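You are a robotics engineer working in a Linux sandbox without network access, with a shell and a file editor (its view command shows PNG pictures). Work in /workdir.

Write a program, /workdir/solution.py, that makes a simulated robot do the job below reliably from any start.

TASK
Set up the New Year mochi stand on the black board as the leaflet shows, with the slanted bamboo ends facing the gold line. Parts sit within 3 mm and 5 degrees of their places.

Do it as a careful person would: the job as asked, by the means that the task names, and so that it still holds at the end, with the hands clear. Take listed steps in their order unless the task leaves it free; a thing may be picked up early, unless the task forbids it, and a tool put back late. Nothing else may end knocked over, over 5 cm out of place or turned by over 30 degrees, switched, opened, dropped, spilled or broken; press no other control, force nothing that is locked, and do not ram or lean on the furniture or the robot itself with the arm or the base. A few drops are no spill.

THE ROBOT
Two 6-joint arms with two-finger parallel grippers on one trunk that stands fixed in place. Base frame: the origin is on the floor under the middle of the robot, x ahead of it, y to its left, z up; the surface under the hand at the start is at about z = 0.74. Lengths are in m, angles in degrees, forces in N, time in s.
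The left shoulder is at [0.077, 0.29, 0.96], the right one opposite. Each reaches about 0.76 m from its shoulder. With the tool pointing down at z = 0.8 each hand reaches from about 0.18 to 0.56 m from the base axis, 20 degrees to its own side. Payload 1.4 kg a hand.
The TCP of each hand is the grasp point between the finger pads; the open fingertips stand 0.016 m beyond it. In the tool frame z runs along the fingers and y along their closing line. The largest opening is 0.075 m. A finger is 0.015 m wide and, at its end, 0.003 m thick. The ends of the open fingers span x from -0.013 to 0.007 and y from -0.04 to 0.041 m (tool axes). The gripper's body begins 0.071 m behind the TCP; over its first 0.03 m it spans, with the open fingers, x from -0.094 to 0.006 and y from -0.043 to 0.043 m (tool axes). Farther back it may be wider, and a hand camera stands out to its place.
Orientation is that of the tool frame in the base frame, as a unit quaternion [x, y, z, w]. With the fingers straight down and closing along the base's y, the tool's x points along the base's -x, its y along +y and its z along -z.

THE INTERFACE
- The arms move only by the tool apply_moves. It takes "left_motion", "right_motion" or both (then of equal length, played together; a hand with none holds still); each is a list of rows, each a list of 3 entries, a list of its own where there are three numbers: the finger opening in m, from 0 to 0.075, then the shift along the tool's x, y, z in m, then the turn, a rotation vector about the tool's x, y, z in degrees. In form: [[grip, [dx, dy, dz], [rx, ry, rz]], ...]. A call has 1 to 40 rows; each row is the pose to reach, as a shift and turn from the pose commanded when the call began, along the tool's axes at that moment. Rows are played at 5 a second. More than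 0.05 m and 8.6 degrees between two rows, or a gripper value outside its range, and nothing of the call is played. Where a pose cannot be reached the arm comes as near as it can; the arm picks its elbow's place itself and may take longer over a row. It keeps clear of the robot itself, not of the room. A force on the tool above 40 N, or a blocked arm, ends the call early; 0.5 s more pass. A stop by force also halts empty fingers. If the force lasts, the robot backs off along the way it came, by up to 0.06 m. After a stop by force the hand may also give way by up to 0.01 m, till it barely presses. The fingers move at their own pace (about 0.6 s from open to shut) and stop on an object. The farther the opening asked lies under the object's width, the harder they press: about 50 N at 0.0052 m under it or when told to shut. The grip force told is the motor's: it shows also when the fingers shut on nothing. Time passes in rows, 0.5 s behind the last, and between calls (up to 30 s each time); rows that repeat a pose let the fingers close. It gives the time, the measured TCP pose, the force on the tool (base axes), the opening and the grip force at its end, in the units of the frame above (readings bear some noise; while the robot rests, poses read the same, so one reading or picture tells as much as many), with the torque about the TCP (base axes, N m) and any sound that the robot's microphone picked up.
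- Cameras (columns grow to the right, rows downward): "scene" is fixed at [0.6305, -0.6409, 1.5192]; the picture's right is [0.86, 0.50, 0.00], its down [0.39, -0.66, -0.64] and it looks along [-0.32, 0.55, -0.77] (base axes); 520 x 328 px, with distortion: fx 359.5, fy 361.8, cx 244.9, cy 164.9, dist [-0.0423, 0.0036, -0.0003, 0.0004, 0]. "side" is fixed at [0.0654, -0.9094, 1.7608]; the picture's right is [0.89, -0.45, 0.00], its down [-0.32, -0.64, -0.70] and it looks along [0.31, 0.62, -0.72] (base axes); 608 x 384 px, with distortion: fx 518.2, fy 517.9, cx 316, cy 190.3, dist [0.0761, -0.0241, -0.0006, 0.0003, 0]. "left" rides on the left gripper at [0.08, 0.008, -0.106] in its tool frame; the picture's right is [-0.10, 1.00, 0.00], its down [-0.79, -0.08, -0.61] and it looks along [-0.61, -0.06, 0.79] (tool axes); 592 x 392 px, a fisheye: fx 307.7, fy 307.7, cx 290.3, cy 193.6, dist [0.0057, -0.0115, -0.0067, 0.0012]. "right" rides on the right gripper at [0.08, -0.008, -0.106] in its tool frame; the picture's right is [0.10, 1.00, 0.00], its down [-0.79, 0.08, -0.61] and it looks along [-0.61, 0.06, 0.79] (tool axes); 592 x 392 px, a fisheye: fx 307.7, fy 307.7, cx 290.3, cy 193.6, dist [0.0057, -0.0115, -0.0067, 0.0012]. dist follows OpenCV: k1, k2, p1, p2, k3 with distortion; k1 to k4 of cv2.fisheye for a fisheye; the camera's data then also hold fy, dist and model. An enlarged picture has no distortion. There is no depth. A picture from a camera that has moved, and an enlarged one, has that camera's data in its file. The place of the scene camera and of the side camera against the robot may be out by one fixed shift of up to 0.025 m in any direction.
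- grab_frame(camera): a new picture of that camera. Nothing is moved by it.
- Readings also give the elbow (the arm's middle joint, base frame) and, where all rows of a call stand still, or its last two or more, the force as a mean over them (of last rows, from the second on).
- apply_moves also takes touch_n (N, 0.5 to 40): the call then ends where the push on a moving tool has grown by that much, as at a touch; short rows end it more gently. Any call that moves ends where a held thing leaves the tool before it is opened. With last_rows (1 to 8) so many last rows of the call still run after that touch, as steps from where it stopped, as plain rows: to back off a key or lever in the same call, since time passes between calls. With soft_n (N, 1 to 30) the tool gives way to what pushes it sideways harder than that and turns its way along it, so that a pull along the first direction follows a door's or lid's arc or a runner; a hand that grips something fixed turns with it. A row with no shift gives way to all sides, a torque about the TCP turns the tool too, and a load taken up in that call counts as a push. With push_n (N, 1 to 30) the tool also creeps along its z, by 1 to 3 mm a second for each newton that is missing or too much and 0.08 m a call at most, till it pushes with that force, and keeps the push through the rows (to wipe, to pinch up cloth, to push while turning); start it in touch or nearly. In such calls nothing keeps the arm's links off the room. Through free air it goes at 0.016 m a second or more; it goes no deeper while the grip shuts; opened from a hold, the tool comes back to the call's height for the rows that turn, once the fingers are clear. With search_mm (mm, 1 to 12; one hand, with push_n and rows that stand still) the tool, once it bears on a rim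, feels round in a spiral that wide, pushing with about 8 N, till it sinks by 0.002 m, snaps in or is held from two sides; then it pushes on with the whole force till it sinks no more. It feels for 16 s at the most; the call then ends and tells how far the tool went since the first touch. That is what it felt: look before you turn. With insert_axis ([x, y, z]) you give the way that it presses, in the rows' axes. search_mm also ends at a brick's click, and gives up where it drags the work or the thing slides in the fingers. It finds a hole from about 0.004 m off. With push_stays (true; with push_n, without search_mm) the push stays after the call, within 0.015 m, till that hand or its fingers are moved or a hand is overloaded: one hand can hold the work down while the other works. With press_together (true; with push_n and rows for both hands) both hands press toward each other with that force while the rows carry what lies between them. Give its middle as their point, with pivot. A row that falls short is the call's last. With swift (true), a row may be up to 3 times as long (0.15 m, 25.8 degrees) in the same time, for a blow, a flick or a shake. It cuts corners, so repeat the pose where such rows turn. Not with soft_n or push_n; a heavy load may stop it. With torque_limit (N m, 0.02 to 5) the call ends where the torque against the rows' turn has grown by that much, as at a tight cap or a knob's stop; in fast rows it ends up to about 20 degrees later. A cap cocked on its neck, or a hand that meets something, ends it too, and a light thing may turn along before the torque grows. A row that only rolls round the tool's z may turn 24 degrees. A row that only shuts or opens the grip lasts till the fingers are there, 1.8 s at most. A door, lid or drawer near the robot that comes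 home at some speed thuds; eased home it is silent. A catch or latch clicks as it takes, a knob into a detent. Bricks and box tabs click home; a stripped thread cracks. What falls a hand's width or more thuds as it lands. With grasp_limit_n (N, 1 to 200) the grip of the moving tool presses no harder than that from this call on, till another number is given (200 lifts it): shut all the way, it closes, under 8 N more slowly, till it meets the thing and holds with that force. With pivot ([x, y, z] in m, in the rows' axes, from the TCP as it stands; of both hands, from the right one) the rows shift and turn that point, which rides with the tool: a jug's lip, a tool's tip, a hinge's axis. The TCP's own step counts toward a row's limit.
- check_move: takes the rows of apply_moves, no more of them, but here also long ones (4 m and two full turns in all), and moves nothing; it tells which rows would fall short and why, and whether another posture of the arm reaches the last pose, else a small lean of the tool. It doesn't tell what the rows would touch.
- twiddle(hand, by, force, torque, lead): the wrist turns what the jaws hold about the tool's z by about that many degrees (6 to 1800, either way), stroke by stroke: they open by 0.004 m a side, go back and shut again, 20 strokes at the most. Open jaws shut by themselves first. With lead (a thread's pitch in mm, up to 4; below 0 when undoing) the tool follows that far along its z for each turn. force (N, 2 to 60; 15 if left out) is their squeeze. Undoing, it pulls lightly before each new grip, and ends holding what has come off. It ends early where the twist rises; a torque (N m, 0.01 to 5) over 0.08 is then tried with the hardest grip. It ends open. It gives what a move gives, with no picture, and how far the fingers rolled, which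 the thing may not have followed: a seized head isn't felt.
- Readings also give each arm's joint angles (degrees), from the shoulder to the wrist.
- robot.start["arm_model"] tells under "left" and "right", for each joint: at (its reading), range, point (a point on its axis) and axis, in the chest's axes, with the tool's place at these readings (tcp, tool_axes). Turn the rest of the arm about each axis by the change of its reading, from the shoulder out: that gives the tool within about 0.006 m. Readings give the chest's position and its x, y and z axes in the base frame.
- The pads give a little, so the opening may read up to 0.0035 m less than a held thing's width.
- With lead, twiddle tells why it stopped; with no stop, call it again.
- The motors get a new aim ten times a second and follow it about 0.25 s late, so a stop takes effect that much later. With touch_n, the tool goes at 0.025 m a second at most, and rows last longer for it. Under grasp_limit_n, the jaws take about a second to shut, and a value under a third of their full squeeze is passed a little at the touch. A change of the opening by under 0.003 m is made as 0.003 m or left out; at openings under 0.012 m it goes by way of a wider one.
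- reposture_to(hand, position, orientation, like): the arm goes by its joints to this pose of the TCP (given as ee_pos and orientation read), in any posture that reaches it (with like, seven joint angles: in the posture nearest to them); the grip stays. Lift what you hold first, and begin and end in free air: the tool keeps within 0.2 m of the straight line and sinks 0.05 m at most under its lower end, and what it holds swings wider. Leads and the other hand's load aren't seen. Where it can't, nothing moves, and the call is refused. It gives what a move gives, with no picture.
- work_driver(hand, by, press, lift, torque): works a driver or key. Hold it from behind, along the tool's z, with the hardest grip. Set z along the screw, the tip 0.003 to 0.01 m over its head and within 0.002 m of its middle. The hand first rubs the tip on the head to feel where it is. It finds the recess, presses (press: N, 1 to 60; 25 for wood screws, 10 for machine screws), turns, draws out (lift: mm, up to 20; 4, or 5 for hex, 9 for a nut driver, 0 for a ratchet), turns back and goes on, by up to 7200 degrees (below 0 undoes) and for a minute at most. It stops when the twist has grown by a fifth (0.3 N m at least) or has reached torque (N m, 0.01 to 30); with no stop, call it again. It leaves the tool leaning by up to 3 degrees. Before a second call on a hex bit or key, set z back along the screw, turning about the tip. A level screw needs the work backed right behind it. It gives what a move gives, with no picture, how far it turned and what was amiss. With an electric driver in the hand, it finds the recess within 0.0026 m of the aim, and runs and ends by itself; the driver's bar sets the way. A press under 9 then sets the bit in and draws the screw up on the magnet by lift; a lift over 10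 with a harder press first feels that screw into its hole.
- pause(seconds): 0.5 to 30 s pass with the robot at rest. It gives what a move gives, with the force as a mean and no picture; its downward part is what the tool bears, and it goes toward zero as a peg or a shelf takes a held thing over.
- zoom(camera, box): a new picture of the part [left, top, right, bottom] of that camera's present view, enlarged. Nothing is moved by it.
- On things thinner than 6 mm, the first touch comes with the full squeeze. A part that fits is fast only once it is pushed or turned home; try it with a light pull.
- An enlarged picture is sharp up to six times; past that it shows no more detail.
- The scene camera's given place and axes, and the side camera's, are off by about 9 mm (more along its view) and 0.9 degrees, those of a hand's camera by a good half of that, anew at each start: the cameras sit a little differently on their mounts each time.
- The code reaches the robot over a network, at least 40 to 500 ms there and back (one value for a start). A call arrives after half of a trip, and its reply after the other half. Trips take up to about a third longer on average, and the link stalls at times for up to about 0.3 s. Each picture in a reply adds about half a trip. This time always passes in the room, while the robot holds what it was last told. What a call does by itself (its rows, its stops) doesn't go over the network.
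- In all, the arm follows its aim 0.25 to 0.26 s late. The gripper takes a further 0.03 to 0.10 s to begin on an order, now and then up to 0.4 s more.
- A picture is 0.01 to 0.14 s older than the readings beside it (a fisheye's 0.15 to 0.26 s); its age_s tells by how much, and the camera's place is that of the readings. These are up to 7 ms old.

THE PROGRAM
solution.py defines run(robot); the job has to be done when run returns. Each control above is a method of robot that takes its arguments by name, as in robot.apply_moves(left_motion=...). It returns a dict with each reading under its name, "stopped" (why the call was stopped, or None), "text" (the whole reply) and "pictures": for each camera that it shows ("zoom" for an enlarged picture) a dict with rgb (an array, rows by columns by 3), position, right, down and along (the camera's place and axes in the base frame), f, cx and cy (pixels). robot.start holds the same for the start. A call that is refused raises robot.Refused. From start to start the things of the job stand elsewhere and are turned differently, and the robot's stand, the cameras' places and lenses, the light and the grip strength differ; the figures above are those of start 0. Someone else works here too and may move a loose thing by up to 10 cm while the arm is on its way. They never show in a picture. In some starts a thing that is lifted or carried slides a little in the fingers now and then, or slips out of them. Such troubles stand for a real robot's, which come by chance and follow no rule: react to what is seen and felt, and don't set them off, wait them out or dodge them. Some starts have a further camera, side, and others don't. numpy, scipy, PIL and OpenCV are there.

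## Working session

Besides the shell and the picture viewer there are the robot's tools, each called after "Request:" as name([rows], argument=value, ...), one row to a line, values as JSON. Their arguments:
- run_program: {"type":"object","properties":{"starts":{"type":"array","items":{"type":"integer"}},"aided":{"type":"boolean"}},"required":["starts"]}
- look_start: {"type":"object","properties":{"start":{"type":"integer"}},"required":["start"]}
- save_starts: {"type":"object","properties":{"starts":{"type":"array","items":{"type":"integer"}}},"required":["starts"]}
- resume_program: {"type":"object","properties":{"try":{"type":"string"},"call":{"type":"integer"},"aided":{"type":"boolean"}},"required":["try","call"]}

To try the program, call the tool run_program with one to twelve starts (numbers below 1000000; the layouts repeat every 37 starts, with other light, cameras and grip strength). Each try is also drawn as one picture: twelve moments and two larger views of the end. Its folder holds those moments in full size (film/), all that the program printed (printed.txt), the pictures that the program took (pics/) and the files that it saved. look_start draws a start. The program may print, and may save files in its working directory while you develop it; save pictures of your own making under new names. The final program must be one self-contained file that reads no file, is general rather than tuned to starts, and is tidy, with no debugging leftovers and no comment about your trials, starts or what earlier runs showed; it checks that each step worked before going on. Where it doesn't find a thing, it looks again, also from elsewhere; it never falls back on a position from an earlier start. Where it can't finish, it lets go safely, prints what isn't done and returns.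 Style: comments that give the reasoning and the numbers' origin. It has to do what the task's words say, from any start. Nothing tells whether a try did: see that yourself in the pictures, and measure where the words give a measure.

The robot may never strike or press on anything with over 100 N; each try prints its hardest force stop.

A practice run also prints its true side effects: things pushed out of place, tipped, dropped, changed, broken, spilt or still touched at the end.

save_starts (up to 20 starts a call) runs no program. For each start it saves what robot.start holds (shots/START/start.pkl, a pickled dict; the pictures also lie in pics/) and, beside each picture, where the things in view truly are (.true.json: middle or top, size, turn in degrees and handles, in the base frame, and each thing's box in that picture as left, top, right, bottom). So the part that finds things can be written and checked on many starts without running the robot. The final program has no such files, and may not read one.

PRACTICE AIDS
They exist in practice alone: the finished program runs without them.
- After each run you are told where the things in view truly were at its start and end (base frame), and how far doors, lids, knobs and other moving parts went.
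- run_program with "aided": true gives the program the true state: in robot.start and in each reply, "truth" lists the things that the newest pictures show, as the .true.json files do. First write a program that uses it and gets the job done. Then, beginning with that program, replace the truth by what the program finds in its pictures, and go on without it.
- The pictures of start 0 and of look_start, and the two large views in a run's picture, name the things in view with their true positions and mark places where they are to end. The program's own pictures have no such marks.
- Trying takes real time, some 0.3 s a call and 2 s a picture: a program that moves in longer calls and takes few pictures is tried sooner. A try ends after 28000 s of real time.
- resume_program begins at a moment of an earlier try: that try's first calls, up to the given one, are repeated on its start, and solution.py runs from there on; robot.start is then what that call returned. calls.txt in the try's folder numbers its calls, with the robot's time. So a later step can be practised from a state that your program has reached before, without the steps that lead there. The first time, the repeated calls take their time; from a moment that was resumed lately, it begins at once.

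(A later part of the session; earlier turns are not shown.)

```bash
cd /workdir && cat src/70_planning.py
```

```text
# ---------------------------------------------------------------- clearance, ways and plans

HOVER = 22 * MM      # a part's foot above the mouth of its place; slow descents this long land best
TRAVEL_ROOM = 0.022  # beside a moving arm, which trails its aim and cuts corners
TRAVEL_SPEED = 25 * DEG
LINK_RADIUS = 0.04
# The controller keeps this far from the axes of the other upper arm, forearm and wrist, as check_move shows.
LINK_GUARDS = 0.14, 0.11, 0.095
TRUNK = [cuboid((-200, 145), (-400, 400), (0, 930)), cuboid((-100, 115), (-100, 100), (930, 1700))]
# Other people's things stand farther along the bench, none within 0.58 m of the board's middle.
NEIGHBOURS = [cuboid((-300, 400), y, (-22, 80)) for y in ((570, 1200), (-1200, -570))]
NEIGHBOURS += [cuboid((80, 400), (540, 1200), (-22, 250))]

# A part's way to a goal with one grip. Sink: how deep it goes in there. Taker: the other hand's move, at a hand-over.
Move = collections.namedtuple("Move", "cost arm grip width goal sink taker", defaults=[None, 0, None])


def hand_bodies(tool, opening):
    """The hand as posed groups of solids, the camera last."""
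    fingers = [(tool @ pose(p=(0, side * opening / 2, 0)), finger) for finger, side in zip(FINGERS, (1, -1))]
    return fingers + [(tool, PALM), (tool, CAMERA)]


def link_points(arm, joints):
    """The elbow, the middle of the forearm, and the two joints of the wrist."""
    points = arm.kin.links(joints)[1]
    return np.stack([points[..., 2, :], points[..., 2:4, :].mean(-2), points[..., 3, :], points[..., 4, :]], -2)


def arm_bodies(arm, joints, opening, radii=LINK_GUARDS):
    ball = lathe([(450, -1000), (1050, -420), (1050, 420), (450, 1000)], sides=8).points
    points = arm.kin.links(joints)[1]
    links = [Solid(np.vstack([radius * ball + points[i], radius * ball + points[i + 1]])) for i, radius in enumerate(radii, 1)]
    return [(np.eye(4), links)] + hand_bodies(arm.tool(joints), opening)


def arm_distances(arm, joints, opening, bodies, load=None):
    """Distances as above for the arm at a stack of joint angles; the load is points in the tool frame."""
    hand, needs = HAND_POINTS + HAND_SIDES * np.reshape(opening, (-1, 1, 1)) / 2, HAND_ROOM
    if load is not None:
        hand, needs = np.vstack([hand[0], load]), np.r_[needs, np.zeros(len(load))]
    points = np.concatenate([apply(arm.tool(joints), hand), link_points(arm, joints)], -2)
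    return distances(points, np.r_[needs, np.full(4, LINK_RADIUS)], bodies)


def stand_off(part, T, tool):
    """Where the hand starts toward a grip: halfway between above it and behind it, 25 mm over the part's top."""
    way = unit(UP - tool[..., :3, 2])
    rise = apply(T, part.box)[..., 2].max(-1) - tool[..., 2, 3] + 0.016 * np.abs(tool[..., 2, 2]) + 0.025
    return shifted(tool, way * (rise / way[..., 2])[..., None])


class Scene:
    """What is known of the bench, and what the arms can do on it."""

    def __init__(self, arms):
        self.arms, self.parts = arms, parts_in_order()
        self.board = Thing("board", board_shape(), Patch(IS_RED, 8, (600, 3500)))
        self.leaflet, self.holder = Thing("leaflet", leaflet_shape()), Thing("fan holder", holder_shape())
        self.fan = next(part for part in self.parts if part.name == "fan")

    def other(self, arm):
        return self.arms[arm is self.arms[0]]

    def carry_loads(self):
        for arm in self.arms:
            if arm.load:
                arm.load.pose = arm.tool() @ arm.hold

    def things(self, without=()):
        self.carry_loads()
        return [thing for thing in (self.board, self.leaflet, self.holder, *self.parts)
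                if thing.pose is not None and thing not in without]

    def bodies(self, without=()):
        found = [(thing.pose, thing.shape.solids) for thing in self.things(without)] + [(np.eye(4), TRUNK)]
        if self.board.pose is not None:
            found.append((standing(*self.board.pose[:3, 3]), NEIGHBOURS))
        return found

    def bodies_for(self, arm):
        """All that this arm must keep off, the other arm included, and the points of its own load."""
        other = self.other(arm)
        load = arm.load and apply(arm.hold, arm.load.points)
        return self.bodies([arm.load]) + arm_bodies(other, other.joints(), other.grip), load

    # Ways

    def way(self, arm, goal):
        """The shortest clear way to these joint angles, by way of poses above and behind its ends: its corners
        and its speed. Where no roomy way exists, one with half the room is taken at half the speed."""
        start = arm.joints()
        bodies, load = self.bodies_for(arm)
        ends = np.array([start, goal])
        end_room = arm_distances(arm, ends, arm.grip, bodies, load)
        known = {}

        def clear(a, b, care):
            if (a.tobytes(), b.tobytes()) not in known:
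                path = np.linspace(a, b, int(np.abs(b - a).max() / (2 * DEG)) + 2)
                gone = np.linalg.norm(arm.tool(path)[:, None, :3, 3] - arm.tool(ends)[:, :3, 3], axis=-1)
                known[a.tobytes(), b.tobytes()] = gone[..., None], arm_distances(arm, path, arm.grip, bodies, load)
            gone, room = known[a.tobytes(), b.tobytes()]
            # Near its ends a way may be as tight as they are.
            return np.all(room >= np.minimum((end_room - 2 * MM + 0.2 * care ** 2 * gone).min(1), care * TRAVEL_ROOM))

        def corners(joints):
            T = arm.tool(joints)
            back = unit((arm.kin.base - T[:3, 3]) * (1, 1, 0))
            shifts = np.array([up * UP + b * back for up in (0.03, 0.06, 0.1, 0.15, 0.21) for b in (0, 0.04, 0.09, 0.16)])
            found = arm.joints_for(shifted(T, shifts))
            found[:, 3] = np.minimum(found[:, 3], 80 * DEG)  # high up, the hand has to lean forward
            return [joints, *found[arm.room(found) > 3 * DEG]]

        def length(way):
            return np.linalg.norm(np.diff(way, axis=0) * (1, 1, 1, 0.5, 0.5, 0.3), axis=1).sum()

        ways = sorted(((start, a, b, goal) for a in corners(start) for b in corners(goal)), key=length)
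        for care, way in itertools.product((1, 0.5), ways):
            if clear(*way[:2], care) and clear(*way[2:], care) and clear(*way[1:3], care):
                return np.array(way), care * TRAVEL_SPEED
        return None

    def viewpoints(self, arm, points, distance, without=()):
        """Poses of the tool from which the camera sees these points from that far, clear of its fingers.
        Each has a cost that grows with what is hidden, and as the arm nears a joint's end or a thing."""
        headings, tilts = np.mgrid[-100:101:12.5, -30:51:10].reshape(2, -1) * DEG
        R, seat = turn(2, headings) @ turn(1, -tilts) @ FINGERS_DOWN, arm.seat()
        tools = pose(R, points.mean(0) - R @ apply(seat, distance * unit(np.array([0, -0.25, 1]))))
        joints, (bodies, _) = arm.joints_for(tools), self.bodies_for(arm)
        able = arm.room(joints) > 6 * DEG
        gaps = arm_distances(arm, joints[able], OPEN, bodies).min(-1) if able.any() else []
        other, found = self.other(arm), []
        screens = self.bodies(without) + arm_bodies(other, other.joints(), other.width, [LINK_RADIUS] * 3)
        for T, q, gap in zip(tools[able], joints[able], gaps):
            if gap > 0.015:
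                eye = (T @ seat)[:3, 3]
                hidden = np.any([solid.hides(apply(inv(B), eye), apply(inv(B), points), 0) for B, solids in screens for solid in solids], 0)
                found.append((3 * hidden.mean() + np.exp(-arm.room(q) / (15 * DEG)) + 40 * (FAR - gap), T))
        return found

    # Plans

    def effort(self, arm, part, T, grips, widths, bodies):
        """How awkward it is to take or leave a part at T with these grips: infinite if impossible, else a sum
        that grows as joints near their ends, as the hand leans, and as it nears something. Without bodies,
        only the joints are judged. T may be a stack."""
        tools = T @ grips
        # The grip is judged a little raised, as the fingertips may brush what the part stands on.
        stations = np.stack([shifted(tools, 3 * MM * UP), stand_off(part, T, tools), shifted(tools, (part.sink + HOVER) * UP)])
        joints = arm.joints_for(stations)
        room = arm.room(joints).min(0)
        cost = 2 * np.exp(-np.maximum(room, 0) / (6 * DEG)) + 0.2 * ((lean_of(-tools) - 15 * DEG) / (45 * DEG)) ** 2
        # An arm that is nearly straight is soft up and down and can hardly correct its reach.
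        cost = np.where(room > 2.5 * DEG, cost + 2 * np.exp(-np.maximum(joints[0, ..., 2] - 20 * DEG, 0) / (12 * DEG)), np.inf)
        able = np.isfinite(cost)
        if bodies and able.any():
            openings = opening_for(np.broadcast_to(widths, able.shape)[able])
            ways = np.stack([joints[0][able], (joints[0][able] + joints[1][able]) / 2, joints[1][able]])
            gaps = arm_distances(arm, ways, openings, bodies).min(0)
            cost[able] += np.where(gaps.min(-1) > 0, np.exp(-np.maximum(gaps, 0) / (5 * MM)).sum(-1), np.inf)
        return cost

    def efforts(self, part, poses, grips, widths):
        """The efforts by pose, arm and grip."""
        bodies = self.bodies([part])
        return np.array([[self.effort(arm, part, T, grips, widths, bodies) for arm in self.arms] for T in poses])

    def free_places(self, part):
        places = self.board.pose @ part.places
        taken = [other.pose[:3, 3] for other in self.parts if other.name == part.name and other is not part and other.pose is not None]
        return np.array([T for T in places if all(np.linalg.norm(T[:3, 3] - p) > 0.03 for p in taken)])

    def drift_below(self, part):
        """How far the part that carries this one in the stack stands off its own place."""
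        n = self.parts.index(part)
        return (self.parts[n - 1].pose - self.board.pose)[:3, 3] * (1, 1, 0) if 0 < n < 5 and self.parts[n - 1].done else np.zeros(3)

    def misplacement(self, part):
        """How far a part is from the nearest of its places, as a share of the 3 mm and 5 degrees allowed.
        In the stack, it has to suit both the board and the part below."""
        middle = pose(p=part.middle)
        misses = np.array([offset(part.alike(part.pose, T) @ middle, T @ middle) for T in self.free_places(part)])
        misses[:, 2] /= 2  # heights are measured less well, and only tell whether it has gone home
        misses[:, :3] = max(misses[:, :3], misses[:, :3] - self.drift_below(part), key=np.linalg.norm)
        return np.maximum(np.linalg.norm(misses[:, :3], axis=1) / (3 * MM), np.linalg.norm(misses[:, 3:], axis=1) / (5 * DEG)).min()

    def free_spots(self, part):
        """Poses on the table, in front of the board or beside it, where a part can be set down for a new grip."""
        grid = [(x, y, TABLE_Z) for x in np.arange(-0.17, 0.06, 0.02) for y in np.arange(-0.36, 0.37, 0.02)]
        spots = np.array(grid) + self.board.pose[:3, 3] * (1, 1, 0)
        radius = np.linalg.norm(part.points[:, :2], axis=1).max()
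        room = distances(spots[:, None] + 0.015 * UP, radius, self.bodies([part]))[:, 1:].min(1)
        spots = spots[(room > 0.018) & (spots[:, 0] - radius > self.board.pose[0, 3] - 0.21)]
        yaws = np.arange(0, 360, 15) * DEG
        return pose(turn(2, yaws), spots[:, None]).reshape(-1, 4, 4)

    def hand_with(self, part):
        return next((arm for arm in self.arms if arm.load is part), None)

    def in_holder(self):
        return self.holder.pose is not None and not self.hand_with(self.fan) and near(self.fan.pose, self.holder.pose @ IN_HOLDER, 8, 10)

    def topmost(self, part):
        """The highest part that rests on this one, or the part itself."""
        pile = [other for other in self.parts if other.pose is not None and not other.lost
                and np.linalg.norm((other.pose - part.pose)[:2, 3]) < 0.035]
        return max(pile, key=lambda other: apply(other.pose, other.middle)[2])

    def plan(self, part, direct=True):
        """The next move of a part: to its place if one grip serves at both ends, else to a change of grip."""
        places, hand = shifted(self.free_places(part), self.drift_below(part) / 2), self.hand_with(part)
        if hand:
            grips, widths = inv(hand.hold)[None], np.array([hand.span])
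            here = np.array([[0 if arm is hand else np.inf] for arm in self.arms])
        else:
            grips, widths = part.grips, part.widths
            here = self.efforts(part, [part.pose], grips, widths)[0] + part.doubts
        there = self.efforts(part, places, grips, widths)
        k, a, g = np.unravel_index(np.argmin(here + there), there.shape)
        move = Move(here[a, g] + there[k, a, g] if direct else np.inf, self.arms[a], grips[g], widths[g], places[k], part.sink)
        if move.cost > 4:
            there = (self.efforts(part, places, part.grips, part.widths) if hand else there).min(0) + part.doubts
            firsts, seconds = self.easiest(here, grips, widths), self.easiest(there, part.grips, part.widths)
            change = self.hand_overs if part is self.fan else self.relays
            move = min([move, *change(part, firsts, seconds)], key=lambda m: m.cost)
        if not np.isfinite(move.cost):
            raise Trouble(f"no grip takes the {part.name} toward its place")
        return move

    def easiest(self, costs, grips, widths):
        return [Move(costs[a, g], self.arms[a], grips[g], widths[g])
                for a in (0, 1) for g in np.argsort(costs[a])[:12] if np.isfinite(costs[a, g])]

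    def costs_at(self, part, moves, spots, bodies=None):
        return np.array([move.cost + self.effort(move.arm, part, spots, move.grip, move.width, bodies) for move in moves])

    def relays(self, part, firsts, seconds):
        """The best move to a spot on the table where one of the first grips can give way to one of the second."""
        spots = self.free_spots(part)
        if not (firsts and seconds and len(spots)):
            return []
        # Clearance is slow to work out, so that is done for a sample of the spots that the joints allow.
        rough = self.costs_at(part, firsts, spots).min(0) + self.costs_at(part, seconds, spots).min(0)
        order = np.argsort(rough)[:np.isfinite(rough).sum() + 1]
        spots = spots[order[np.unique((np.linspace(0, 0.7, 60) ** 2 * len(order)).astype(int))]]
        bodies = self.bodies([part])
        total = self.costs_at(part, firsts, spots, bodies) + self.costs_at(part, seconds, spots, bodies).min(0)
        i, k = np.unravel_index(np.argmin(total), total.shape)
        return [firsts[i]._replace(cost=total[i, k] + 1, goal=spots[k])]

    def hand_overs(self, part, firsts, seconds):
        """The fan can't stand by itself, so it goes from hand to hand in the air, low over the table."""
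        spots = np.array([standing(x, y, z, yaw * DEG) for x in np.arange(0.36, 0.49, 0.04) for y in np.arange(-0.24, 0.25, 0.06)
                          for z in (0.78, 0.82, 0.86) for yaw in range(-60, 61, 15)])
        bodies = self.bodies([part])
        spots = spots[distances(apply(spots, part.points), 0, bodies).min(1) > 0.035]
        pairs = [(giver, taker, min(self.passing(part, giver, taker), self.passing(part, taker, giver)))
                 for giver in firsts for taker in seconds if giver.arm is not taker.arm]
        pairs = [(giver._replace(cost=giver.cost + 1 + 4 * np.exp(-gap / (5 * MM))), taker) for giver, taker, gap in pairs if gap > 2 * MM]
        moves = []
        for giver, taker in sorted(pairs, key=lambda pair: pair[0].cost + pair[1].cost)[:12]:
            rough = self.costs_at(part, [giver, taker], spots).sum(0)
            best = spots[np.argsort(rough + 4 * spots[:, 2, 3])[:40]]
            total = self.costs_at(part, [giver, taker], best, bodies).sum(0) + 4 * (best[:, 2, 3] - 0.78)
            for k in np.argsort(total)[:np.isfinite(total).sum()]:
                joints = [move.arm.joints_for(best[k] @ move.grip) for move in (giver, taker)]
                links = distances(link_points(taker.arm, joints[1]), LINK_RADIUS, arm_bodies(giver.arm, joints[0], giver.width))
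                if links[1:].min() > 0.015:
                    moves.append(giver._replace(cost=total[k], goal=best[k], taker=taker))
                    break
        return moves

    @staticmethod
    def passing(part, moving, still):
        """The clearance between an open hand on its way to or from a part and the hand that holds it."""
        away = (stand_off(part, np.eye(4), moving.grip) - moving.grip)[:3, 3]
        tools = np.array([shifted(moving.grip, share * away) for share in (0, 0.15, 0.4)])
        hand = apply(tools, HAND_POINTS + HAND_SIDES * opening_for(moving.width) / 2)
        return distances(hand, HAND_ROOM / 2, hand_bodies(still.grip, still.width))[:, 1:].min()
```

```bash
cd /workdir && cat src/80_eyes.py
```

```text
# ---------------------------------------------------------------- looking

BOARD_Z = TABLE_Z + 0.022
BENCH = (0.22, -0.62), (0.82, 0.62)  # corners of the stretch of table where the job's things may be
GOOD = 0.6  # right fits have a quality of 0.7 to 1, wrong ones seldom over 0.5


class HandView(View):
    """A hand camera's picture, kept with the arm's readings so that it can be placed anew after a calibration."""

    def __init__(self, picture, arm):
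        super().__init__(picture, None)
        self.arm, self.q, self.lag, self.opening = arm, arm.q, arm.aim - arm.q, arm.width

    def tool(self):
        return self.arm.tool(self.q + self.arm.slack(self.q, self.lag, self.arm.errors))


class Eyes:
    """Finds the things in the hand cameras' pictures. The fixed cameras are too far off and miss parts of the table."""

    def __init__(self, robot, scene):
        self.robot, self.scene = robot, scene
        self.calibration = Calibration(scene.arms)

    def update(self, views):
        """Places the views, and what may hide things in them, by what is now known."""
        for view in views:
            other = self.scene.other(view.arm)
            view.camera = view.tool() @ view.arm.seat()
            view.screens = [(None, *body, 2 * MM) for body in hand_bodies(view.tool(), view.opening)[:-1]]
            view.screens += [(thing.shape, thing.pose, thing.shape.solids, 1.5 * MM) for thing in self.scene.things()]
            if view is views[-1] or view.q is view.arm.q:
                view.screens += [(None, *body, 5 * MM) for body in arm_bodies(other, other.joints(), other.width, [LINK_RADIUS] * 3)]
        return views

    def whole(self, arm):
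        return self.update([HandView(self.robot.grab_frame(camera=arm.side)["pictures"][arm.side], arm)])[0]

    def close_up(self, view, points):
        """An enlarged picture round these points; it shows finer detail than the whole one."""
        uv, size = view.project(points), np.array(view.rgb.shape[1::-1])
        half = min(max(0.6 * np.ptp(uv, axis=0).max(), 50), size[1] / 2 - 1)
        middle = np.clip((uv.min(0) + uv.max(0)) / 2, half, size - half)
        reply = self.robot.zoom(camera=view.arm.side, box=[int(c) for c in (*(middle - half), *(middle + half))])
        return self.update([HandView(reply["pictures"]["zoom"], view.arm)])[0]

    def calibrate(self, views):
        """From the first pictures: each camera's seat on its hand, the board's place and the arms' errors."""
        board = self.scene.board
        for arm in self.scene.arms:
            own = [view for view in views if view.arm is arm]
            for view in own:
                view.camera, view.screens = arm.seat(), []
            found = climb(own, fingers_shape(), np.eye(4), spread(5, 5, 0.5, 0.5))
            if found.quality > GOOD:
                self.calibration.tips[arm] = apply(inv(arm.seat()) @ found.pose, FINGERTIPS)
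        # At first a camera's direction is off by up to 7 degrees, so each view is searched by itself.
        for rough in True, False:
            self.calibration.records, seen = {arm: [] for arm in self.scene.arms}, []
            for view in self.update(views):
                if rough:
                    guesses = [standing(*spot, yaw * DEG) for yaw in (0, -15, 15, -30, 30) for spot in self.spots(view, board, BOARD_Z)]
                for T in guesses if rough else [board.pose]:
                    found = climb([view], board.shape, T, spread(10, 12, 3.5, 3.5) if rough else spread(3, 3, 1, 1))
                    if found.quality > 0.8 and found.count > 150:
                        self.calibration.add(view, found)
                        seen.append(found.pose)
                        break
            if not all(self.calibration.records.values()):
                return False
            board.pose = self.calibration.solve(standing(*seen[0][:2, 3], BOARD_Z, yaw_of(seen[0])))
        return True

    def spots(self, view, thing, foot):
        P = patches(view, thing.patch, foot)
        return P[np.all((P[:, :2] > BENCH[0]) & (P[:, :2] < BENCH[1]), 1)]

    def find_leaflet(self, views):
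        """It stands behind the board, 0.2 to 0.3 m from the red block."""
        leaflet, board = self.scene.leaflet, self.scene.board
        fits = [climb(self.update(views), leaflet.shape, board.pose @ standing(0.24, y, TABLE_Z - BOARD_Z), spread(25, 3, 1, 5))
                for y in (0, -0.07, 0.07)]
        found = max(fits, key=lambda f: f.quality)
        if found.quality > 0.45:
            leaflet.pose = standing(*found.pose[:2, 3], TABLE_Z, yaw_of(found.pose))

    def find(self, part, views, near=None):
        """Looks for a part that stands on the table at every patch of its colour, or those within 0.13 m of a place."""
        is_fan = part is self.scene.fan
        others, tries = self.scene.bodies([part, self.scene.holder] if is_fan else [part]), []
        for view in self.update(views):
            for spot in self.spots(view, part, TABLE_Z + is_fan * IN_HOLDER[2, 3]):
                free = distances(spot[None] + 0.012 * UP, 0, others)[1:].min() > 0.008
                if free and (near is None or np.linalg.norm(spot - near) < 0.13):
                    tries.append((np.linalg.norm(spot - view.eye), view, spot))
        best, merit = None, GOOD - 0.25
        for distance, view, spot in sorted(tries, key=lambda t: t[0]):
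            handicap = 0.3 * distance  # far off, even a wrong shape comes within a pixel
            if 0.95 - handicap > merit:
                yaws = range(-60, 61, 30) if is_fan else range(0, 360 // part.turns, 30)
                fits = [fit([view], part.shape, standing(*spot, yaw * DEG), spread(6, 1.5, 0.7, 12)) for yaw in yaws]
                found = fit([view], part.shape, max(fits, key=sureness).pose, spread(4, 1, 0.3, 8))
                if sureness(found) - handicap > merit:
                    best, merit = found, sureness(found) - handicap
        return best

    def see_board(self, view):
        """Learns from the board in this view and makes the arm's pose agree with it. Tells whether the board showed.
        The pedestal and the dish hide much of it, so once they sit in their places their own edges count with it."""
        arm, board = view.arm, self.scene.board
        riders = [(part.shape, inv(board.pose) @ part.pose) for part in self.scene.parts[:2] if part.done]
        found = climb([view], board.shape, board.pose, spread(3, 3, 0.7, 0.7), riders)
        if found.quality < GOOD or found.count < 60:
            return False
        in_camera = inv(view.camera) @ found.pose
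        if found.quality > 0.8 and found.count > 200:
            self.calibration.add(view, found)
            change = self.calibration.solve(board.pose) @ inv(board.pose)
            for thing in self.scene.things():
                thing.pose = change @ thing.pose
        arm.drift = np.eye(4)
        arm.drift = board.pose @ inv(view.tool() @ arm.seat() @ in_camera)
        self.update([view])
        return True

    def measure(self, part, views, spread, guesses=None):
        """Fits a part near its known pose, or the best of some guesses, in enlarged pictures. None if it isn't there."""
        guesses = [part.pose] if guesses is None else guesses
        closes = [self.close_up(view, np.vstack([apply(T, part.box) for T in guesses])) for view in views]
        riders = [(self.scene.holder.shape, inv(IN_HOLDER))] if part is self.scene.fan and self.scene.in_holder() else []
        fits = [climb(closes, part.shape, T, spread, riders) for T in guesses]
        found = fit(closes, part.shape, max(fits, key=sureness).pose, spread / 2, riders)
        return part.alike(found.pose, part.pose) if found.quality > GOOD - 0.1 else None


def sureness(found):
    """A fit's quality, less an allowance for chance where only a part of the thing shows."""
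    return found.quality - 0.4 * (1 - found.share)
```

```bash
cd /workdir && cat src/90_job.py
```

```text
# ---------------------------------------------------------------- the job

# Poses of the tool as (ahead, outward, height, heading inward, lean), well above all that stands on the table.
PARK = 0.22, 0.52, 0.99, -50, 0
SURVEY = [(0.30, 0.44, 0.99, -10, 5), (0.36, 0.38, 1.0, 0, 27), (0.36, 0.12, 1.0, 15, 27), (0.31, 0.16, 0.99, 10, 5)]
SECOND_SURVEY = [(0.26, 0.30, 0.98, 25, -5), (0.38, 0.24, 1.02, -30, 25), (0.38, 0.42, 1.02, 35, 25), (0.27, 0.05, 0.98, -15, 0)]


def lookout(arm, ahead, outward, height, heading, lean):
    R = turn(2, arm.kin.sign * heading * DEG) @ turn(1, -lean * DEG) @ FINGERS_DOWN
    return pose(R, (ahead, -arm.kin.sign * outward, height))


class Job:
    def __init__(self, robot):
        self.arms = [Arm(robot, side) for side in ("left", "right")]
        self.scene = Scene(self.arms)
        self.eyes = Eyes(robot, self.scene)
        self.troubles = Trouble, robot.Refused
        self.setbacks = 0  # since a part was last taken up

    # Getting about

    def move(self, arm, motion, *arguments):
        """Runs a motion. A soft load that settles in the grip is taken for a lost one, so then it goes on."""
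        for _ in range(3):
            stopped = motion(*arguments)
            self.scene.carry_loads()
            if arm.load and not arm.feels_load():
                raise Lost(arm.load, "has slipped out of the fingers")
            if not stopped:
                return
            if "left the tool" not in stopped:
                break
        raise Trouble(f"the {arm.side} arm: {stopped}")

    def go(self, arm, T):
        def travel():
            way = self.scene.way(arm, arm.joints_for(T))
            return "no clear way" if way is None else arm.travel(*way)

        if arm.astray:
            arm.reposture(arm.tool())
        arm.drift = np.eye(4)
        self.move(arm, travel)

    def go_to_best(self, arm, places):
        arm.grip = OPEN
        for _, T in sorted(places, key=lambda place: place[0])[:10]:
            if self.scene.way(arm, arm.joints_for(T)) is not None:
                return self.go(arm, T)
        raise Trouble(f"the {arm.side} hand can't get to a place to look from")

    def park(self, arm):
        if np.linalg.norm(offset(arm.tool(), lookout(arm, *PARK))[:3]) > 0.03:
            self.go(arm, lookout(arm, *PARK))

    # Looking round

    def tour(self, poses):
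        views = []
        for arm in self.arms:
            self.park(self.scene.other(arm))
            arm.grip = OPEN
            for where in poses:
                self.go(arm, lookout(arm, *where))
                views.append(self.eyes.whole(arm))
        return views

    def survey(self):
        """Looks over the table for all that isn't known; if something stays hidden, from other places too."""
        scene, views = self.scene, []
        for poses in SURVEY, SECOND_SURVEY:
            views += self.tour(poses)
            if scene.board.pose is None and not self.eyes.calibrate(views):
                continue
            if scene.leaflet.pose is None:
                self.eyes.find_leaflet(views)
            # The plainest colours first: what is known can't be taken for something else.
            for part in sorted(scene.parts, key=lambda p: p.patch.colour is IS_DARK):
                found = part.pose is None and self.eyes.find(part, views)
                if found:
                    self.note(part, found.pose, part is scene.fan)
            missing = [thing.name for thing in (scene.board, scene.leaflet, *scene.parts) if thing.pose is None]
            if not missing:
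                return
        raise Trouble("not found: " + ", ".join(missing))

    def note(self, part, T, with_holder=False):
        if with_holder or (part is self.scene.fan and self.scene.in_holder()):
            self.scene.holder.pose = standing(*T[:2, 3], TABLE_Z, yaw_of(T))
        part.pose, part.lost, hand = T, False, self.scene.hand_with(part)
        if hand:
            hand.hold = inv(hand.tool()) @ T

    def on_board(self, part):
        return self.scene.board.shape.solids[0].distance(apply(inv(self.scene.board.pose), part.pose[:3, 3]) * (1, 1, 0)) < 1e-6

    def find_again(self, part):
        """For a part that isn't where it was: looks there from above, then over the whole table."""
        last, arm = part.pose[:3, 3], self.arms[int(part.pose[1, 3] < 0)]
        self.park(self.scene.other(arm))
        places = [(cost + lean_of(-T), T) for cost, T in self.scene.viewpoints(arm, last[None] + 0.03 * UP, 0.36) if T[2, 3] > 0.94]
        part.pose = None
        self.go_to_best(arm, places)
        found = self.eyes.find(part, [self.eyes.whole(arm)], last)
        if found and sureness(found) > GOOD:
            self.note(part, found.pose, part is self.scene.fan)

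    def watch(self, arm, fan):
        """Brings a free hand's camera before the fan's face. A hand that pinches the leaf sees it only edge-on."""
        points = apply(fan.pose, MM * np.array([(0, 0, z) for z in range(-20, 161, 20)] + [(0, 40, 132), (0, -40, 132)]))
        self.go_to_best(arm, [(cost - 3 * abs(unit(points.mean(0) - (T @ arm.seat())[:3, 3]) @ fan.pose[:3, 0]), T)
                              for distance in (0.23, 0.3) for cost, T in self.scene.viewpoints(arm, points, distance, [fan])])

    def look(self, arms, part, spread, guesses=None):
        """Measures a part from where these hands are; near the board, against the board."""
        views = [self.eyes.whole(arm) for arm in arms]
        if self.on_board(part):
            for view in views:
                self.eyes.see_board(view)
        return self.eyes.measure(part, views, spread, None if guesses is None else guesses(part.pose))

    def see_load(self, arm, watchers):
        """Measures how a hand holds its load, which may have slid down by some 16 mm and tipped in the fingers.
        The stalks of a posy are in the hand's shadow and the fan is flat between the pads, so these keep their heading."""
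        part = arm.load
        seen = self.look(watchers, part, spread(2, 3, 1 if part.turns > 4 else 3, 0.7 if part.sink and part.turns == 1 else 3),
                         lambda T: [shifted(T, -drop * MM * UP) for drop in (0, 8, 16)])
        if seen is None:
            raise Trouble(f"the {part.name} isn't in the hand as it should be")
        if not part.sink:
            # A round outline tells its direction well but not its distance; that follows from its sliding only downward.
            middle, expected = apply(seen, part.middle), apply(part.pose, part.middle)
            sight = middle - (arm.tool() @ arm.seat())[:3, 3]
            seen = shifted(seen, sight * ((expected - middle)[:2] @ sight[:2]) / (sight[:2] @ sight[:2]))
        self.note(part, seen)

    # Taking

    def close_in(self, part, move, trusting=False):
        """Brings an open hand round a part, with a look before and after. Tells whether the part was as expected."""
        arm, planned, is_fan = move.arm, part.pose, part is self.scene.fan
        arm.grip = opening_for(move.width)
        self.go(arm, stand_off(part, part.pose, part.pose @ move.grip))
        # From afar, the heading of a posy or of the orange is easily mistaken; edge-on, the fan's can't be bettered.
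        yaws = range(0, 360, 30) if part.turns == 1 and not is_fan else [0]
        seen = self.look([arm], part, spread(3, 2, 0.7, 1.5 if is_fan else 10),
                         lambda T: [T @ standing(0, 0, 0, yaw * DEG) for yaw in yaws])
        if seen is None:
            raise Lost(part, "isn't where it was")
        self.note(part, seen)
        if not near(seen, planned, 8, 8):
            return False
        self.move(arm, arm.approach, part.pose @ move.grip)
        seen = self.look([arm], part, spread(1.5, 1.5, 0.7, 1))
        if seen is not None and near(seen, part.pose, 5, 8):
            self.note(part, seen)
        elif not trusting:
            self.back_off(arm, part)
            return False
        return True

    def back_off(self, arm, part):
        self.move(arm, arm.line, stand_off(part, part.pose, arm.tool()), 0.05)

    def grasp(self, part, move):
        arm = move.arm
        arm.settle(part.pose @ move.grip, FINGERTIPS, np.array([2 * MM, 2 * MM, 1.7 * MM, 4 * DEG, 4 * DEG, 4 * DEG]), 3)
        if part.squeeze < 7:  # from close by, the fingers meet soft food more slowly
            arm.set_grip(move.width + 4 * MM, grasp_limit_n=part.squeeze)
        arm.set_grip(0, 3, grasp_limit_n=part.squeeze)
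        if not (arm.feels_load() and 0.75 * move.width - 2 * MM < arm.width < move.width + 4 * MM):
            width = arm.width
            arm.set_grip(opening_for(move.width))
            self.back_off(arm, part)
            raise Trouble(f"the fingers closed to {width / MM:.0f} mm on the {part.name}")
        if "mochi" in part.name:
            part.shape = squashed(part.shape, move.grip[:3, 1], (arm.width + 2 * MM) / np.ptp(part.box[:, 0]))
        # The fingers centre the part between them, and lay the fan flat.
        hold = inv(arm.tool()) @ part.pose
        if part is self.scene.fan:
            hold = pose(rotm(np.cross((hold @ move.grip)[:3, 1], (0, 1, 0)))) @ hold
        arm.load, arm.hold, arm.span = part, shifted(hold, (0, -(hold @ move.grip)[1, 3], 0)), move.width
        part.done, self.setbacks = False, 0

    def take(self, part, direct):
        """Lifts a part; returns the move planned for it."""
        for attempt in range(5):
            move = self.scene.plan(part, direct)
            self.park(self.scene.other(move.arm))
            try:
                if self.close_in(part, move, trusting=attempt >= 2):  # from the grip, the hand may hide too much of it
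                    self.grasp(part, move)
                    self.lift(move.arm, 0.045 if part is self.scene.fan else 0.03)
                    return move
            except self.troubles:
                part.doubt(move.arm, move.grip)
                raise
        raise Lost(part, "is seen somewhere else each time")

    def lift(self, arm, height):
        self.move(arm, arm.line, shifted(arm.tool(), height * UP), 0.04)

    # Putting

    def deliver(self, part, move, direct):
        """Carries a held part to the move's goal and leaves it there. One that has slid may need a new plan."""
        for _ in range(5):
            arm, other = move.arm, self.scene.other(move.arm)
            self.park(other)
            self.go(arm, self.staging(move))
            watchers = [arm]
            if part is self.scene.fan:
                self.watch(other, part)
                watchers = [other] if move.taker else [arm, other]
            self.see_load(arm, watchers)
            if not near(inv(arm.hold), move.grip, 7, 6):
                move = self.scene.plan(part, direct)
            elif move.taker:
                self.hand_over(part, move)
                move = self.scene.plan(part)
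            else:
                return self.put(part, move, watchers)
        raise Trouble(f"the {part.name} doesn't get to its place")

    def staging(self, move):
        """The tool's pose at the end of a carry. The fan's slot is only 12 mm from the dish, too near
        for a fast arm, so the fan stops farther back or, if that is too far for the arm, higher up."""
        arm, hover = move.arm, 0 if move.taker else move.sink + HOVER
        shifts = [(0.012, 0, hover), (0, 0, hover + 0.07)] if arm.load is self.scene.fan and move.sink else []
        tools = [move.goal @ pose(p=shift) @ inv(arm.hold) for shift in shifts + [(0, 0, hover)]]
        return max(tools, key=lambda T: min(arm.room(arm.joints_for(T)), 14 * DEG))

    def hand_over(self, part, move):
        if not any(self.close_in(part, move.taker, trusting) for trusting in (False, True)):
            raise Trouble(f"the other hand doesn't get to the {part.name}")
        self.grasp(part, move.taker)
        self.release(move.arm)

    def put(self, part, move, watchers):
        arm, sink, board = move.arm, move.sink, self.scene.board
        place = inv(board.pose) @ move.goal
        tolerance = np.array([0.7 * MM, 0.7 * MM, (3 if sink else 1.5) * MM, 2 * DEG, 2 * DEG, 2 * DEG])
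        if not (sink or self.on_board(part)):
            tolerance[:2] = 5 * MM

        def goal(height):
            return shifted(board.pose @ place, height * UP)

        def tool(height):
            return goal(height) @ inv(arm.hold)

        def miss():
            return offset(arm.tool() @ arm.hold, goal(0))

        for _ in range(4):
            for _ in range(2):
                if not near(arm.tool(), tool(sink + HOVER), 5, 4):
                    self.move(arm, arm.line, tool(sink + HOVER), 0.03)
                    self.see_load(arm, watchers)
            if sink:
                self.move(arm, arm.approach, tool(sink + 6 * MM))
                if miss()[2] > sink + MM:
                    arm.settle(tool(max(miss()[2], sink + 3 * MM)), arm.hold[:3, 3], tolerance, 4)
                self.move(arm, arm.line, tool(-4 * MM), 0.01)
                if miss()[2] > 2 * MM:
                    self.move(arm, arm.stir, tool(-6 * MM))
                self.see_load(arm, watchers)
            else:
                # Each further move scatters by a millimetre, so what needs no pushing in is let go just over its place.
                self.move(arm, arm.approach, tool(3 * MM))
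                arm.settle(tool(1.5 * MM), arm.hold[:3, 3], tolerance, 4)
            if self.seated(part, miss(), sink, tolerance):
                break
            self.move(arm, arm.line, tool(sink + HOVER), 0.03)
            self.see_load(arm, watchers)
        else:
            raise Trouble(f"the {part.name} won't go into its place")
        self.release(arm, goal(0))
        seen = self.look(watchers, part, spread(2, 1.5, 1.5, 3))
        if seen is None:
            raise Lost(part, "isn't where it was let go")
        part.pose = seen
        if self.on_board(part):
            part.tries += 1
            part.done = self.scene.misplacement(part) < (0.7 if part.tries < 4 else 1)

    def seated(self, part, miss, sink, tolerance):
        if sink:
            return miss[2] < 3.2 * MM  # the ledges in the mouths hold a part 4 mm up or more
        return np.all(np.abs(miss - [0, 0, 1.5 * MM, 0, 0, 0]) < 2 * tolerance)

    def release(self, arm, T=None):
        part, arm.load = arm.load, None
        part.pose, part.shape = part.pose if T is None else T, part.free_shape
        arm.set_grip(opening_for(arm.span))
        self.back_off(arm, part)

    # The whole job

    def inspect(self):
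        """A last look at the finished stand from both sides. Tells whether every part is still in its place."""
        scene = self.scene
        points = np.array([apply(part.pose, part.middle) for part in scene.parts])
        for arm in self.arms:
            self.park(arm)
        for arm in self.arms:
            self.go_to_best(arm, [(cost - 2 * lean_of(-T), T) for cost, T in scene.viewpoints(arm, points, 0.28, scene.parts)
                                  if arm.kin.sign * (scene.board.pose - T @ arm.seat())[1, 3] > 0.12])
        views = [self.eyes.whole(arm) for arm in self.arms]
        for view in views:
            self.eyes.see_board(view)
        for part in scene.parts:
            seen = self.eyes.measure(part, views, spread(2, 1.5, 1.5, 3))
            if seen is not None:
                part.pose = seen
                scene.misplacement(part)
        return True

    def advance(self):
        """One step toward the finished stand. Tells whether it is finished."""
        scene = self.scene
        due = next((part for part in scene.parts if not part.done), None)
        held = next((arm.load for arm in self.arms if arm.load), None)
        lost = [part for part in scene.parts if part.lost and part.pose is not None]
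        if held:
            direct = held is due and self.setbacks < 2
            self.deliver(held, scene.plan(held, direct), direct)
        elif lost:
            self.find_again(lost[0])
        elif due is None:
            return self.inspect()
        elif scene.leaflet.pose is None or due.pose is None:
            self.survey()
        else:
            part = scene.topmost(due)
            self.deliver(part, self.take(part, part is due), part is due)
        return False

    def recover(self, trouble):
        """Takes note of what a trouble tells, and draws the hands away from the table."""
        self.setbacks += 1
        if isinstance(trouble, Lost) and not self.scene.hand_with(trouble.part):
            trouble.part.lost, trouble.part.done = True, False
        for arm in self.arms:
            if arm.load and not arm.feels_load():
                arm.load.lost, arm.load.shape, arm.load = True, arm.load.free_shape, None
            way = UP if arm.load else unit(UP - arm.tool()[:3, 2])
            T = shifted(arm.tool(), 0.03 * way)
            if arm.tool()[2, 3] < 0.9 and arm.room(arm.joints_for(T)) > 0:
                arm.line(T, 0.04)

    def work(self):
        for _ in range(40):
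            try:
                if self.advance():
                    break
            except self.troubles as trouble:
                self.recover(trouble)
                if self.setbacks > 4:
                    break
        for arm in self.arms:
            self.park(arm)


def run(robot):
    Job(robot).work()
```

```bash
cd /workdir && cat exp/hook.py tmp/sumr.py tmp/sim.py; ls; ls runs 2>/dev/null | tail -20
```

```text
import pickle, time, traceback
_L={'f':None,'r':None,'views':[], 'job':None}
def _log(*a):
    _L['f'].write(' '.join(str(x) for x in a)+'\n'); _L['f'].flush()
def _v6(d): return '[%s | %s]'%(' '.join('%.1f'%(x/MM) for x in d[:3]),' '.join('%.1f'%(x/DEG) for x in d[3:]))
class _Logged:
    def __init__(s,robot): s.r=robot; s.start=robot.start; s.Refused=robot.Refused; s.n=0; s.t=0; s.truth=None; s.f=open('calls_text.txt','w')
    def __getattr__(s,name):
        def call(**kw):
            s.n+=1; r=getattr(s.r,name)(**kw); s.t=r.get('time_s',s.t); s.last=r
            if r.get('pictures') and name=='grab_frame': s.truth=r.get('truth')
            s.f.write(f'--- {s.n} {name} '+' '.join(f'{k}={len(v)} rows, last {np.round(np.r_[v[-1][0],v[-1][1],v[-1][2]],4).tolist()}' if k.endswith('motion') else f'{k}={v}' for k,v in kw.items())+'\n'+r['text']+'\n'); s.f.flush()
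            if r.get('stopped'): _log('   !! stopped',s.n,r['stopped'])
            for l in r['text'].split('\n'):
                if 'sound' in l.lower() or 'hear' in l.lower() or 'short by' in l: _log('   !!',s.n,l[:200])
            return r
        return call
_TN={'pedestal':('wooden pedestal',0),'dish':('offering dish',0),'large mochi':('large round mochi',0),'small mochi':('small round mochi',0),'orange':('little orange',90),'fan':('paper fan',90),'posy':('bamboo posy',90)}
def _truth(part,T):
    """estimate minus truth, both relative to the board"""
    tr=_L['r'].truth; sc=_L['job'].scene
    if not tr or part.name not in _TN: return ''
    for t in tr:
        if t['name']=='lacquer board': _L['B']=standing(t['centre'][0]-.006,t['centre'][1],.762,(t['yaw']+90)*DEG)
    c=[t for t in tr if t['name']==_TN[part.name][0]]
    if not c or 'B' not in _L: return ''
    E=_L['B']@inv(sc.board.pose)@T; mid=apply(E,np.array([0,0,part.box[:,2].max()/2]))
    t=min(c,key=lambda t:np.linalg.norm(np.array(t['centre'])-mid))
    return 'est-truth %.1f %.1f z%.1f yaw %.1f lean %.1f/%s'%(*((mid-t['centre'])[:2]/MM),(E[2,3]-t['foot_top_z'][0])/MM,wrap(yaw_of(E)-(t['yaw']+_TN[part.name][1])*DEG,2*np.pi/part.turns)/DEG if part.turns<5 else 0,lean_of(E)/DEG,t.get('tilt'))
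def _wrap(cls,name,before=None,after=None):
    if not hasattr(cls,name): return
    old=getattr(cls,name)
    def new(self,*a,**k):
        if before: before(self,*a,**k)
        r=old(self,*a,**k)
        if after: after(r,self,*a,**k)
        return r
    setattr(cls,name,new)
def _at(): return '@%d t%.0f'%(_L['r'].n,_L['r'].t)
_fit0=fit
def fit(views,shape,T,spread,*a):
    f=_fit0(views,shape,T,spread,*a); _L['fit']=f; _L['guess']=T; return f
def _keep(view):
    sc=_L['job'].scene
    _L['views'].append(dict(n=_L['r'].n,side=view.arm.side,pic={k:v for k,v in list(_L['r'].last['pictures'].values())[0].items()},q=view.q,lag=view.lag,opening=view.opening,camera=view.camera,tool=view.tool(),errors=view.arm.errors.copy(),drift=view.arm.drift,
        poses=[t.pose for t in (sc.board,sc.leaflet,sc.holder,*sc.parts)],other=(sc.other(view.arm).q,sc.other(view.arm).aim,sc.other(view.arm).width,sc.other(view.arm).errors.copy()),truth=_L['r'].truth,hold=view.arm.hold if view.arm.load else None))
_wrap(Eyes,'whole',after=lambda r,s,*a,**k:_keep(r)); _wrap(Eyes,'close_up',after=lambda r,s,*a,**k:_keep(r))
_wrap(Eyes,'calibrate',after=lambda r,s,v:_log('calibrated',r,[len(x) for x in s.calibration.records.values()],len(s.calibration.tips),_at()))
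_wrap(Eyes,'find',after=lambda r,s,p,v,*a,**k:_log('  find',p.name,len(v),'none' if r is None else 'q%.2f n%d (%.3f %.3f %.0f) %s'%(r.quality,r.count,*r.pose[:2,3],yaw_of(r.pose)/DEG,_truth(p,r.pose))))
_wrap(Eyes,'see_board',after=lambda r,s,v:_log('  board',r,'q%.2f n%d'%(_L['fit'].quality,_L['fit'].count),'seen',_v6(offset(_L['fit'].pose,_L['guess'])),'drift',_v6(offset(v.arm.drift@s.scene.board.pose,s.scene.board.pose))))
_wrap(Eyes,'measure',after=lambda r,s,p,*a,**k:_log('  measure',p.name,_at(),'q%.2f n%d'%(_L['fit'].quality,_L['fit'].count),'NONE' if r is None else _v6(offset(r,p.pose))+' '+_truth(p,r)))
def _plan(m,s,p,*a,**k):
    d=lambda T:'%d/%d'%(lean_of(-T)/DEG,m.arm.room(m.arm.joints_for(T))/DEG)
    _log('PLAN',p.name,_at(),m.arm.side,'cost %.1f'%m.cost,d(p.pose@m.grip),'held' if s.hand_with(p) else '','>',d(m.goal@m.grip),'goal',np.round((inv(s.board.pose)@m.goal)[:3,3]/MM).tolist(),'handover' if m.taker else '')
_wrap(Scene,'plan',after=_plan)
_wrap(Arm,'approach',after=lambda r,s,T,*a,**k:_log('  approach',_at(),_v6(offset(s.tool(),T))))
_wrap(Arm,'nudge',after=lambda r,s,g,p,t:_log('  nudge',_v6(offset(s.tool()@pose(p=p),g@pose(p=p)))))
_wrap(Arm,'set_grip',after=lambda r,s,o,*a,**k:_log('  grip',_at(),'%.1f -> %.1f mm %.1f N'%(o/MM,s.width/MM,s.squeeze)))
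_wrap(Scene,'misplacement',after=lambda r,s,p:_log('  MISPLACED',p.name,'%.2f'%r))
_wrap(Arm,'feels_load',after=lambda r,s:r or _log('  feels',r,'%.1f mm %.1f N'%(s.width/MM,s.squeeze)))
_wrap(Job,'watch',after=lambda r,s,a,p:_log('  watch',_at(),a.side,'face %.2f'%abs(unit(apply(p.pose,p.middle)-(a.tool()@a.seat())[:3,3])@p.pose[:3,0])))
_wrap(Job,'seated',after=lambda r,s,p,m,*a,**k:_log('  SEATED',r,_v6(m)))
_L['moves']=[]
def _f0(s,path,*a,**k): _L['m']=dict(n=_L['r'].n,side=s.side,q0=s.q.copy(),at0=s.joints(),aim0=s.aim.copy(),way0=s.way.copy(),path=np.array(path),errors=s.errors.copy(),by=traceback.extract_stack(limit=3)[0].name,load=s.load and s.load.name)
def _f1(r,s,path,*a,**k): _L['moves'].append(dict(_L['m'],q1=s.q.copy(),at1=s.joints(),aim1=s.aim.copy(),way1=s.way.copy(),stopped=r))
_wrap(Arm,'follow',_f0,_f1)
_wrap(Job,'__init__',after=lambda r,s,robot:_L.update(job=s))
_T0=Trouble.__init__
def _T(self,*a): _log('TROUBLE',_at(),*a); _T0(self,*a)
Trouble.__init__=_T
_run0=run
def run(robot):
    _L['f']=open('log.txt','w'); _L['r']=_Logged(robot)
    try: _run0(_L['r'])
    except Exception: _log(traceback.format_exc()); print('EXC',traceback.format_exc().split('\n')[-2][-70:])
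    _log('END',_at(),'cpu %.0f'%time.process_time())
    pickle.dump((_L['views'],{k:v for k,v in robot.start.items() if k!='pictures'}),open('views.pkl','wb')); pickle.dump(_L['moves'],open('moves.pkl','wb'))
def _snap():
    j=_L['job']; sc=j.scene
    S=dict(n=_L['r'].n,arms=[{k:(sc.parts.index(v) if k=='load' and v is not None else v) for k,v in a.__dict__.items() if k not in('robot','kin')} for a in j.arms],
           things=[{k:v for k,v in t.__dict__.items() if k in('pose','lost','done','tries','doubts')} for t in (sc.board,sc.leaflet,sc.holder,*sc.parts)])
    _L.setdefault('snaps',[]).append(pickle.loads(pickle.dumps(S))); pickle.dump(_L['snaps'],open('snaps.pkl','wb'))
_wrap(Scene,'plan',before=lambda *a,**k:_snap()); _wrap(Job,'watch',before=lambda *a,**k:_snap())
_T1=Trouble.__init__
def _T2(self,*a): _snap(); _T1(self,*a)
Trouble.__init__=_T2
_wrap(Arm,'stir',after=lambda r,s,T:_log('  stir',_at(),_v6(offset(s.tool(),shifted(T,6*MM*UP)))))
_wrap(Job,'inspect',before=lambda s:_log('INSPECT',_at()))
# compact summary of a run's logs
import sys,glob,re
for d in sorted(glob.glob(f'/workdir/runs/{sys.argv[1]}_start*'),key=lambda d:int(d.split('start')[1])):
    if len(sys.argv)>2 and d.split('start')[1] not in sys.argv[2:]: continue
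    out=[]; last=''
    for l in open(d+'/log.txt'):
        l=l.rstrip()
        if l.startswith('PLAN'):
            m=re.match(r'PLAN (.*) @(\d+) t\d+ (\w)\w+ cost (\S+)',l); out.append('| %s@%s%s%s'%(m.group(1)[:3],m.group(2),m.group(3),'*' if ('-22.0]' in l or 'handover' in l) else ''))
        elif 'measure' in l:
            last=l
            if 'NONE' in l: out.append('NONE')
        elif 'SEATED False' in l: out.append('unseated')
        elif 'MISPLACED' in l:
            m=re.search(r'est-truth (\S+) (\S+)',last); out.append(l.split()[-1]+('(%s,%s)'%m.groups() if m else ''))
        elif 'board False' in l: out.append('nb')
        elif '!!' in l: out.append('!'+('left' if 'left the tool' in l else l[6:90]))
        elif l.startswith(('TROUBLE','END','NOTE')) or 'Error' in l: out.append('<'+l[:110]+'>')
    print(d.split('start')[1],' '.join(out))
# the whole job with perfect arms and eyes: tests plans and ways
from q4 import *
def dry(n,jit=0,seed=0,verbose=False):
    job=Job(Stub(load_start(n))); sc=job.scene; fill(sc,layout(n)); out=[]; rng=np.random.default_rng(seed)
    if sc.leaflet.pose is None: sc.leaflet.pose=standing(sc.board.pose[0,3]+.25,sc.board.pose[1,3]+(.07 if n in(16,18) else -.03),.74)
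    if jit:
        for p in rng.choice(sc.parts,jit,replace=False):
            if p is sc.fan: continue
            for _ in range(50):
                a=rng.uniform(0,7); T=shifted(p.pose,rng.uniform(.03,.1)*np.array([np.cos(a),np.sin(a),0]))@standing(0,0,0,rng.uniform(-.5,.5))
                if distances(apply(T,p.points),0,sc.bodies([p]))[1:].min()>.015 and .3<T[0,3]<.69: p.pose=T; break
    lim={('fore','fore'):150,('fore','wrist'):135,('fore','roll'):125,('wrist','wrist'):118,('roll','wrist'):112,('fing','fore'):58,('fore','palm'):65,('fing','upper'):135,('palm','upper'):135,('cam','upper'):110,('fing','wrist'):52,('palm','wrist'):45,('cam','fore'):50,('cam','wrist'):30}
    tt=[0]
    def mk(a):
        a.errors=np.zeros(30)
        def follow(path,rest=0):
            if a.room(np.asarray(path)).min() < -3 * DEG: raise Trouble('reach')
            o=sc.other(a); tt[0]+=.2*(len(path)+rest)+.5
            if not near(o.tool(),lookout(o,*PARK),30,30):
                for q in np.asarray(path)[::-3]:
                    P=pairs(*((q,o.q,a.grip,o.grip) if a is job.arms[0] else (o.q,q,o.grip,a.grip)))
                    bad=[(k,round(P[k]/MM)) for k in lim if P[k]<lim[k]*MM]
                    if bad: out.append('GUARD%s'%bad); break
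            a.q=a.aim=np.array(path[-1]); a.width=a.grip if a.load is None else a.width
        def set_grip(o,rows=2,**k): a.grip=o; a.width=o if o else job.w
        a.follow=follow; a.set_grip=set_grip; a.astray=False; a.q=a.aim=a.joints_for(lookout(a,*PARK))
    for a in job.arms: mk(a)
    job.survey=lambda:None
    job.eyes.whole=job.eyes.see_board=lambda *a:None; job.eyes.measure=lambda p,*a:p.pose
    r0=job.recover
    def recover(t): out.append('TROUBLE %s'%t); r0(t)
    job.recover=recover
    def look(arms,part,*a):
        sc.things(); return part.pose
    job.look=look
    g0=job.grasp
    def grasp(part,move): job.w=move.width-1*MM; g0(part,move)
    job.grasp=grasp; job.seated=lambda *a:True
    p0=sc.plan
    def plan(p,*a,**k):
        m=p0(p,*a,**k); out.append('%s%s%s %.1f'%(p.name[:3],'H' if m.taker else '*' if m.goal[2,3]<.7405 else '',m.arm.side[0],m.cost)); return m
    sc.plan=plan
    w0=sc.way
    def way(a,g):
        r=w0(a,g)
        if r is not None and r[1]<TRAVEL_SPEED: out.append('tight')
        return r
    sc.way=way
    wa=job.watch
    def watch(a,p): wa(a,p); out.append('face %.2f'%abs(unit(apply(p.pose,p.middle)-(a.tool()@a.seat())[:3,3])@p.pose[:3,0]))
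    job.watch=watch
    t0=time.time()
    try: job.work()
    except Trouble as e: out.append('TROUBLE %s'%e)
    print(n,seed,'%.0fs/%.0fs'%(time.time()-t0,tt[0]),' | '.join(out),'OK' if all(p.done for p in sc.parts) else 'NOT DONE',flush=True)
    return job
if __name__=='__main__':
    for a in sys.argv[1:]: dry(*map(int,a.split(':')))
bak
build.py
dev.py
exp
mont.py
pics
plot.py
runs
shots
solution.py
src
start0
tmp
tune.py
013_start3
013_start4
013_start46
013_start56
013_start7
013_start8
014_start16
015_start16
016_start0
016_start16
016_start18
017_start1
017_start16
017_start18
018_start1
019_start1
020_start1
020_start16
020_start18
020_start5
```

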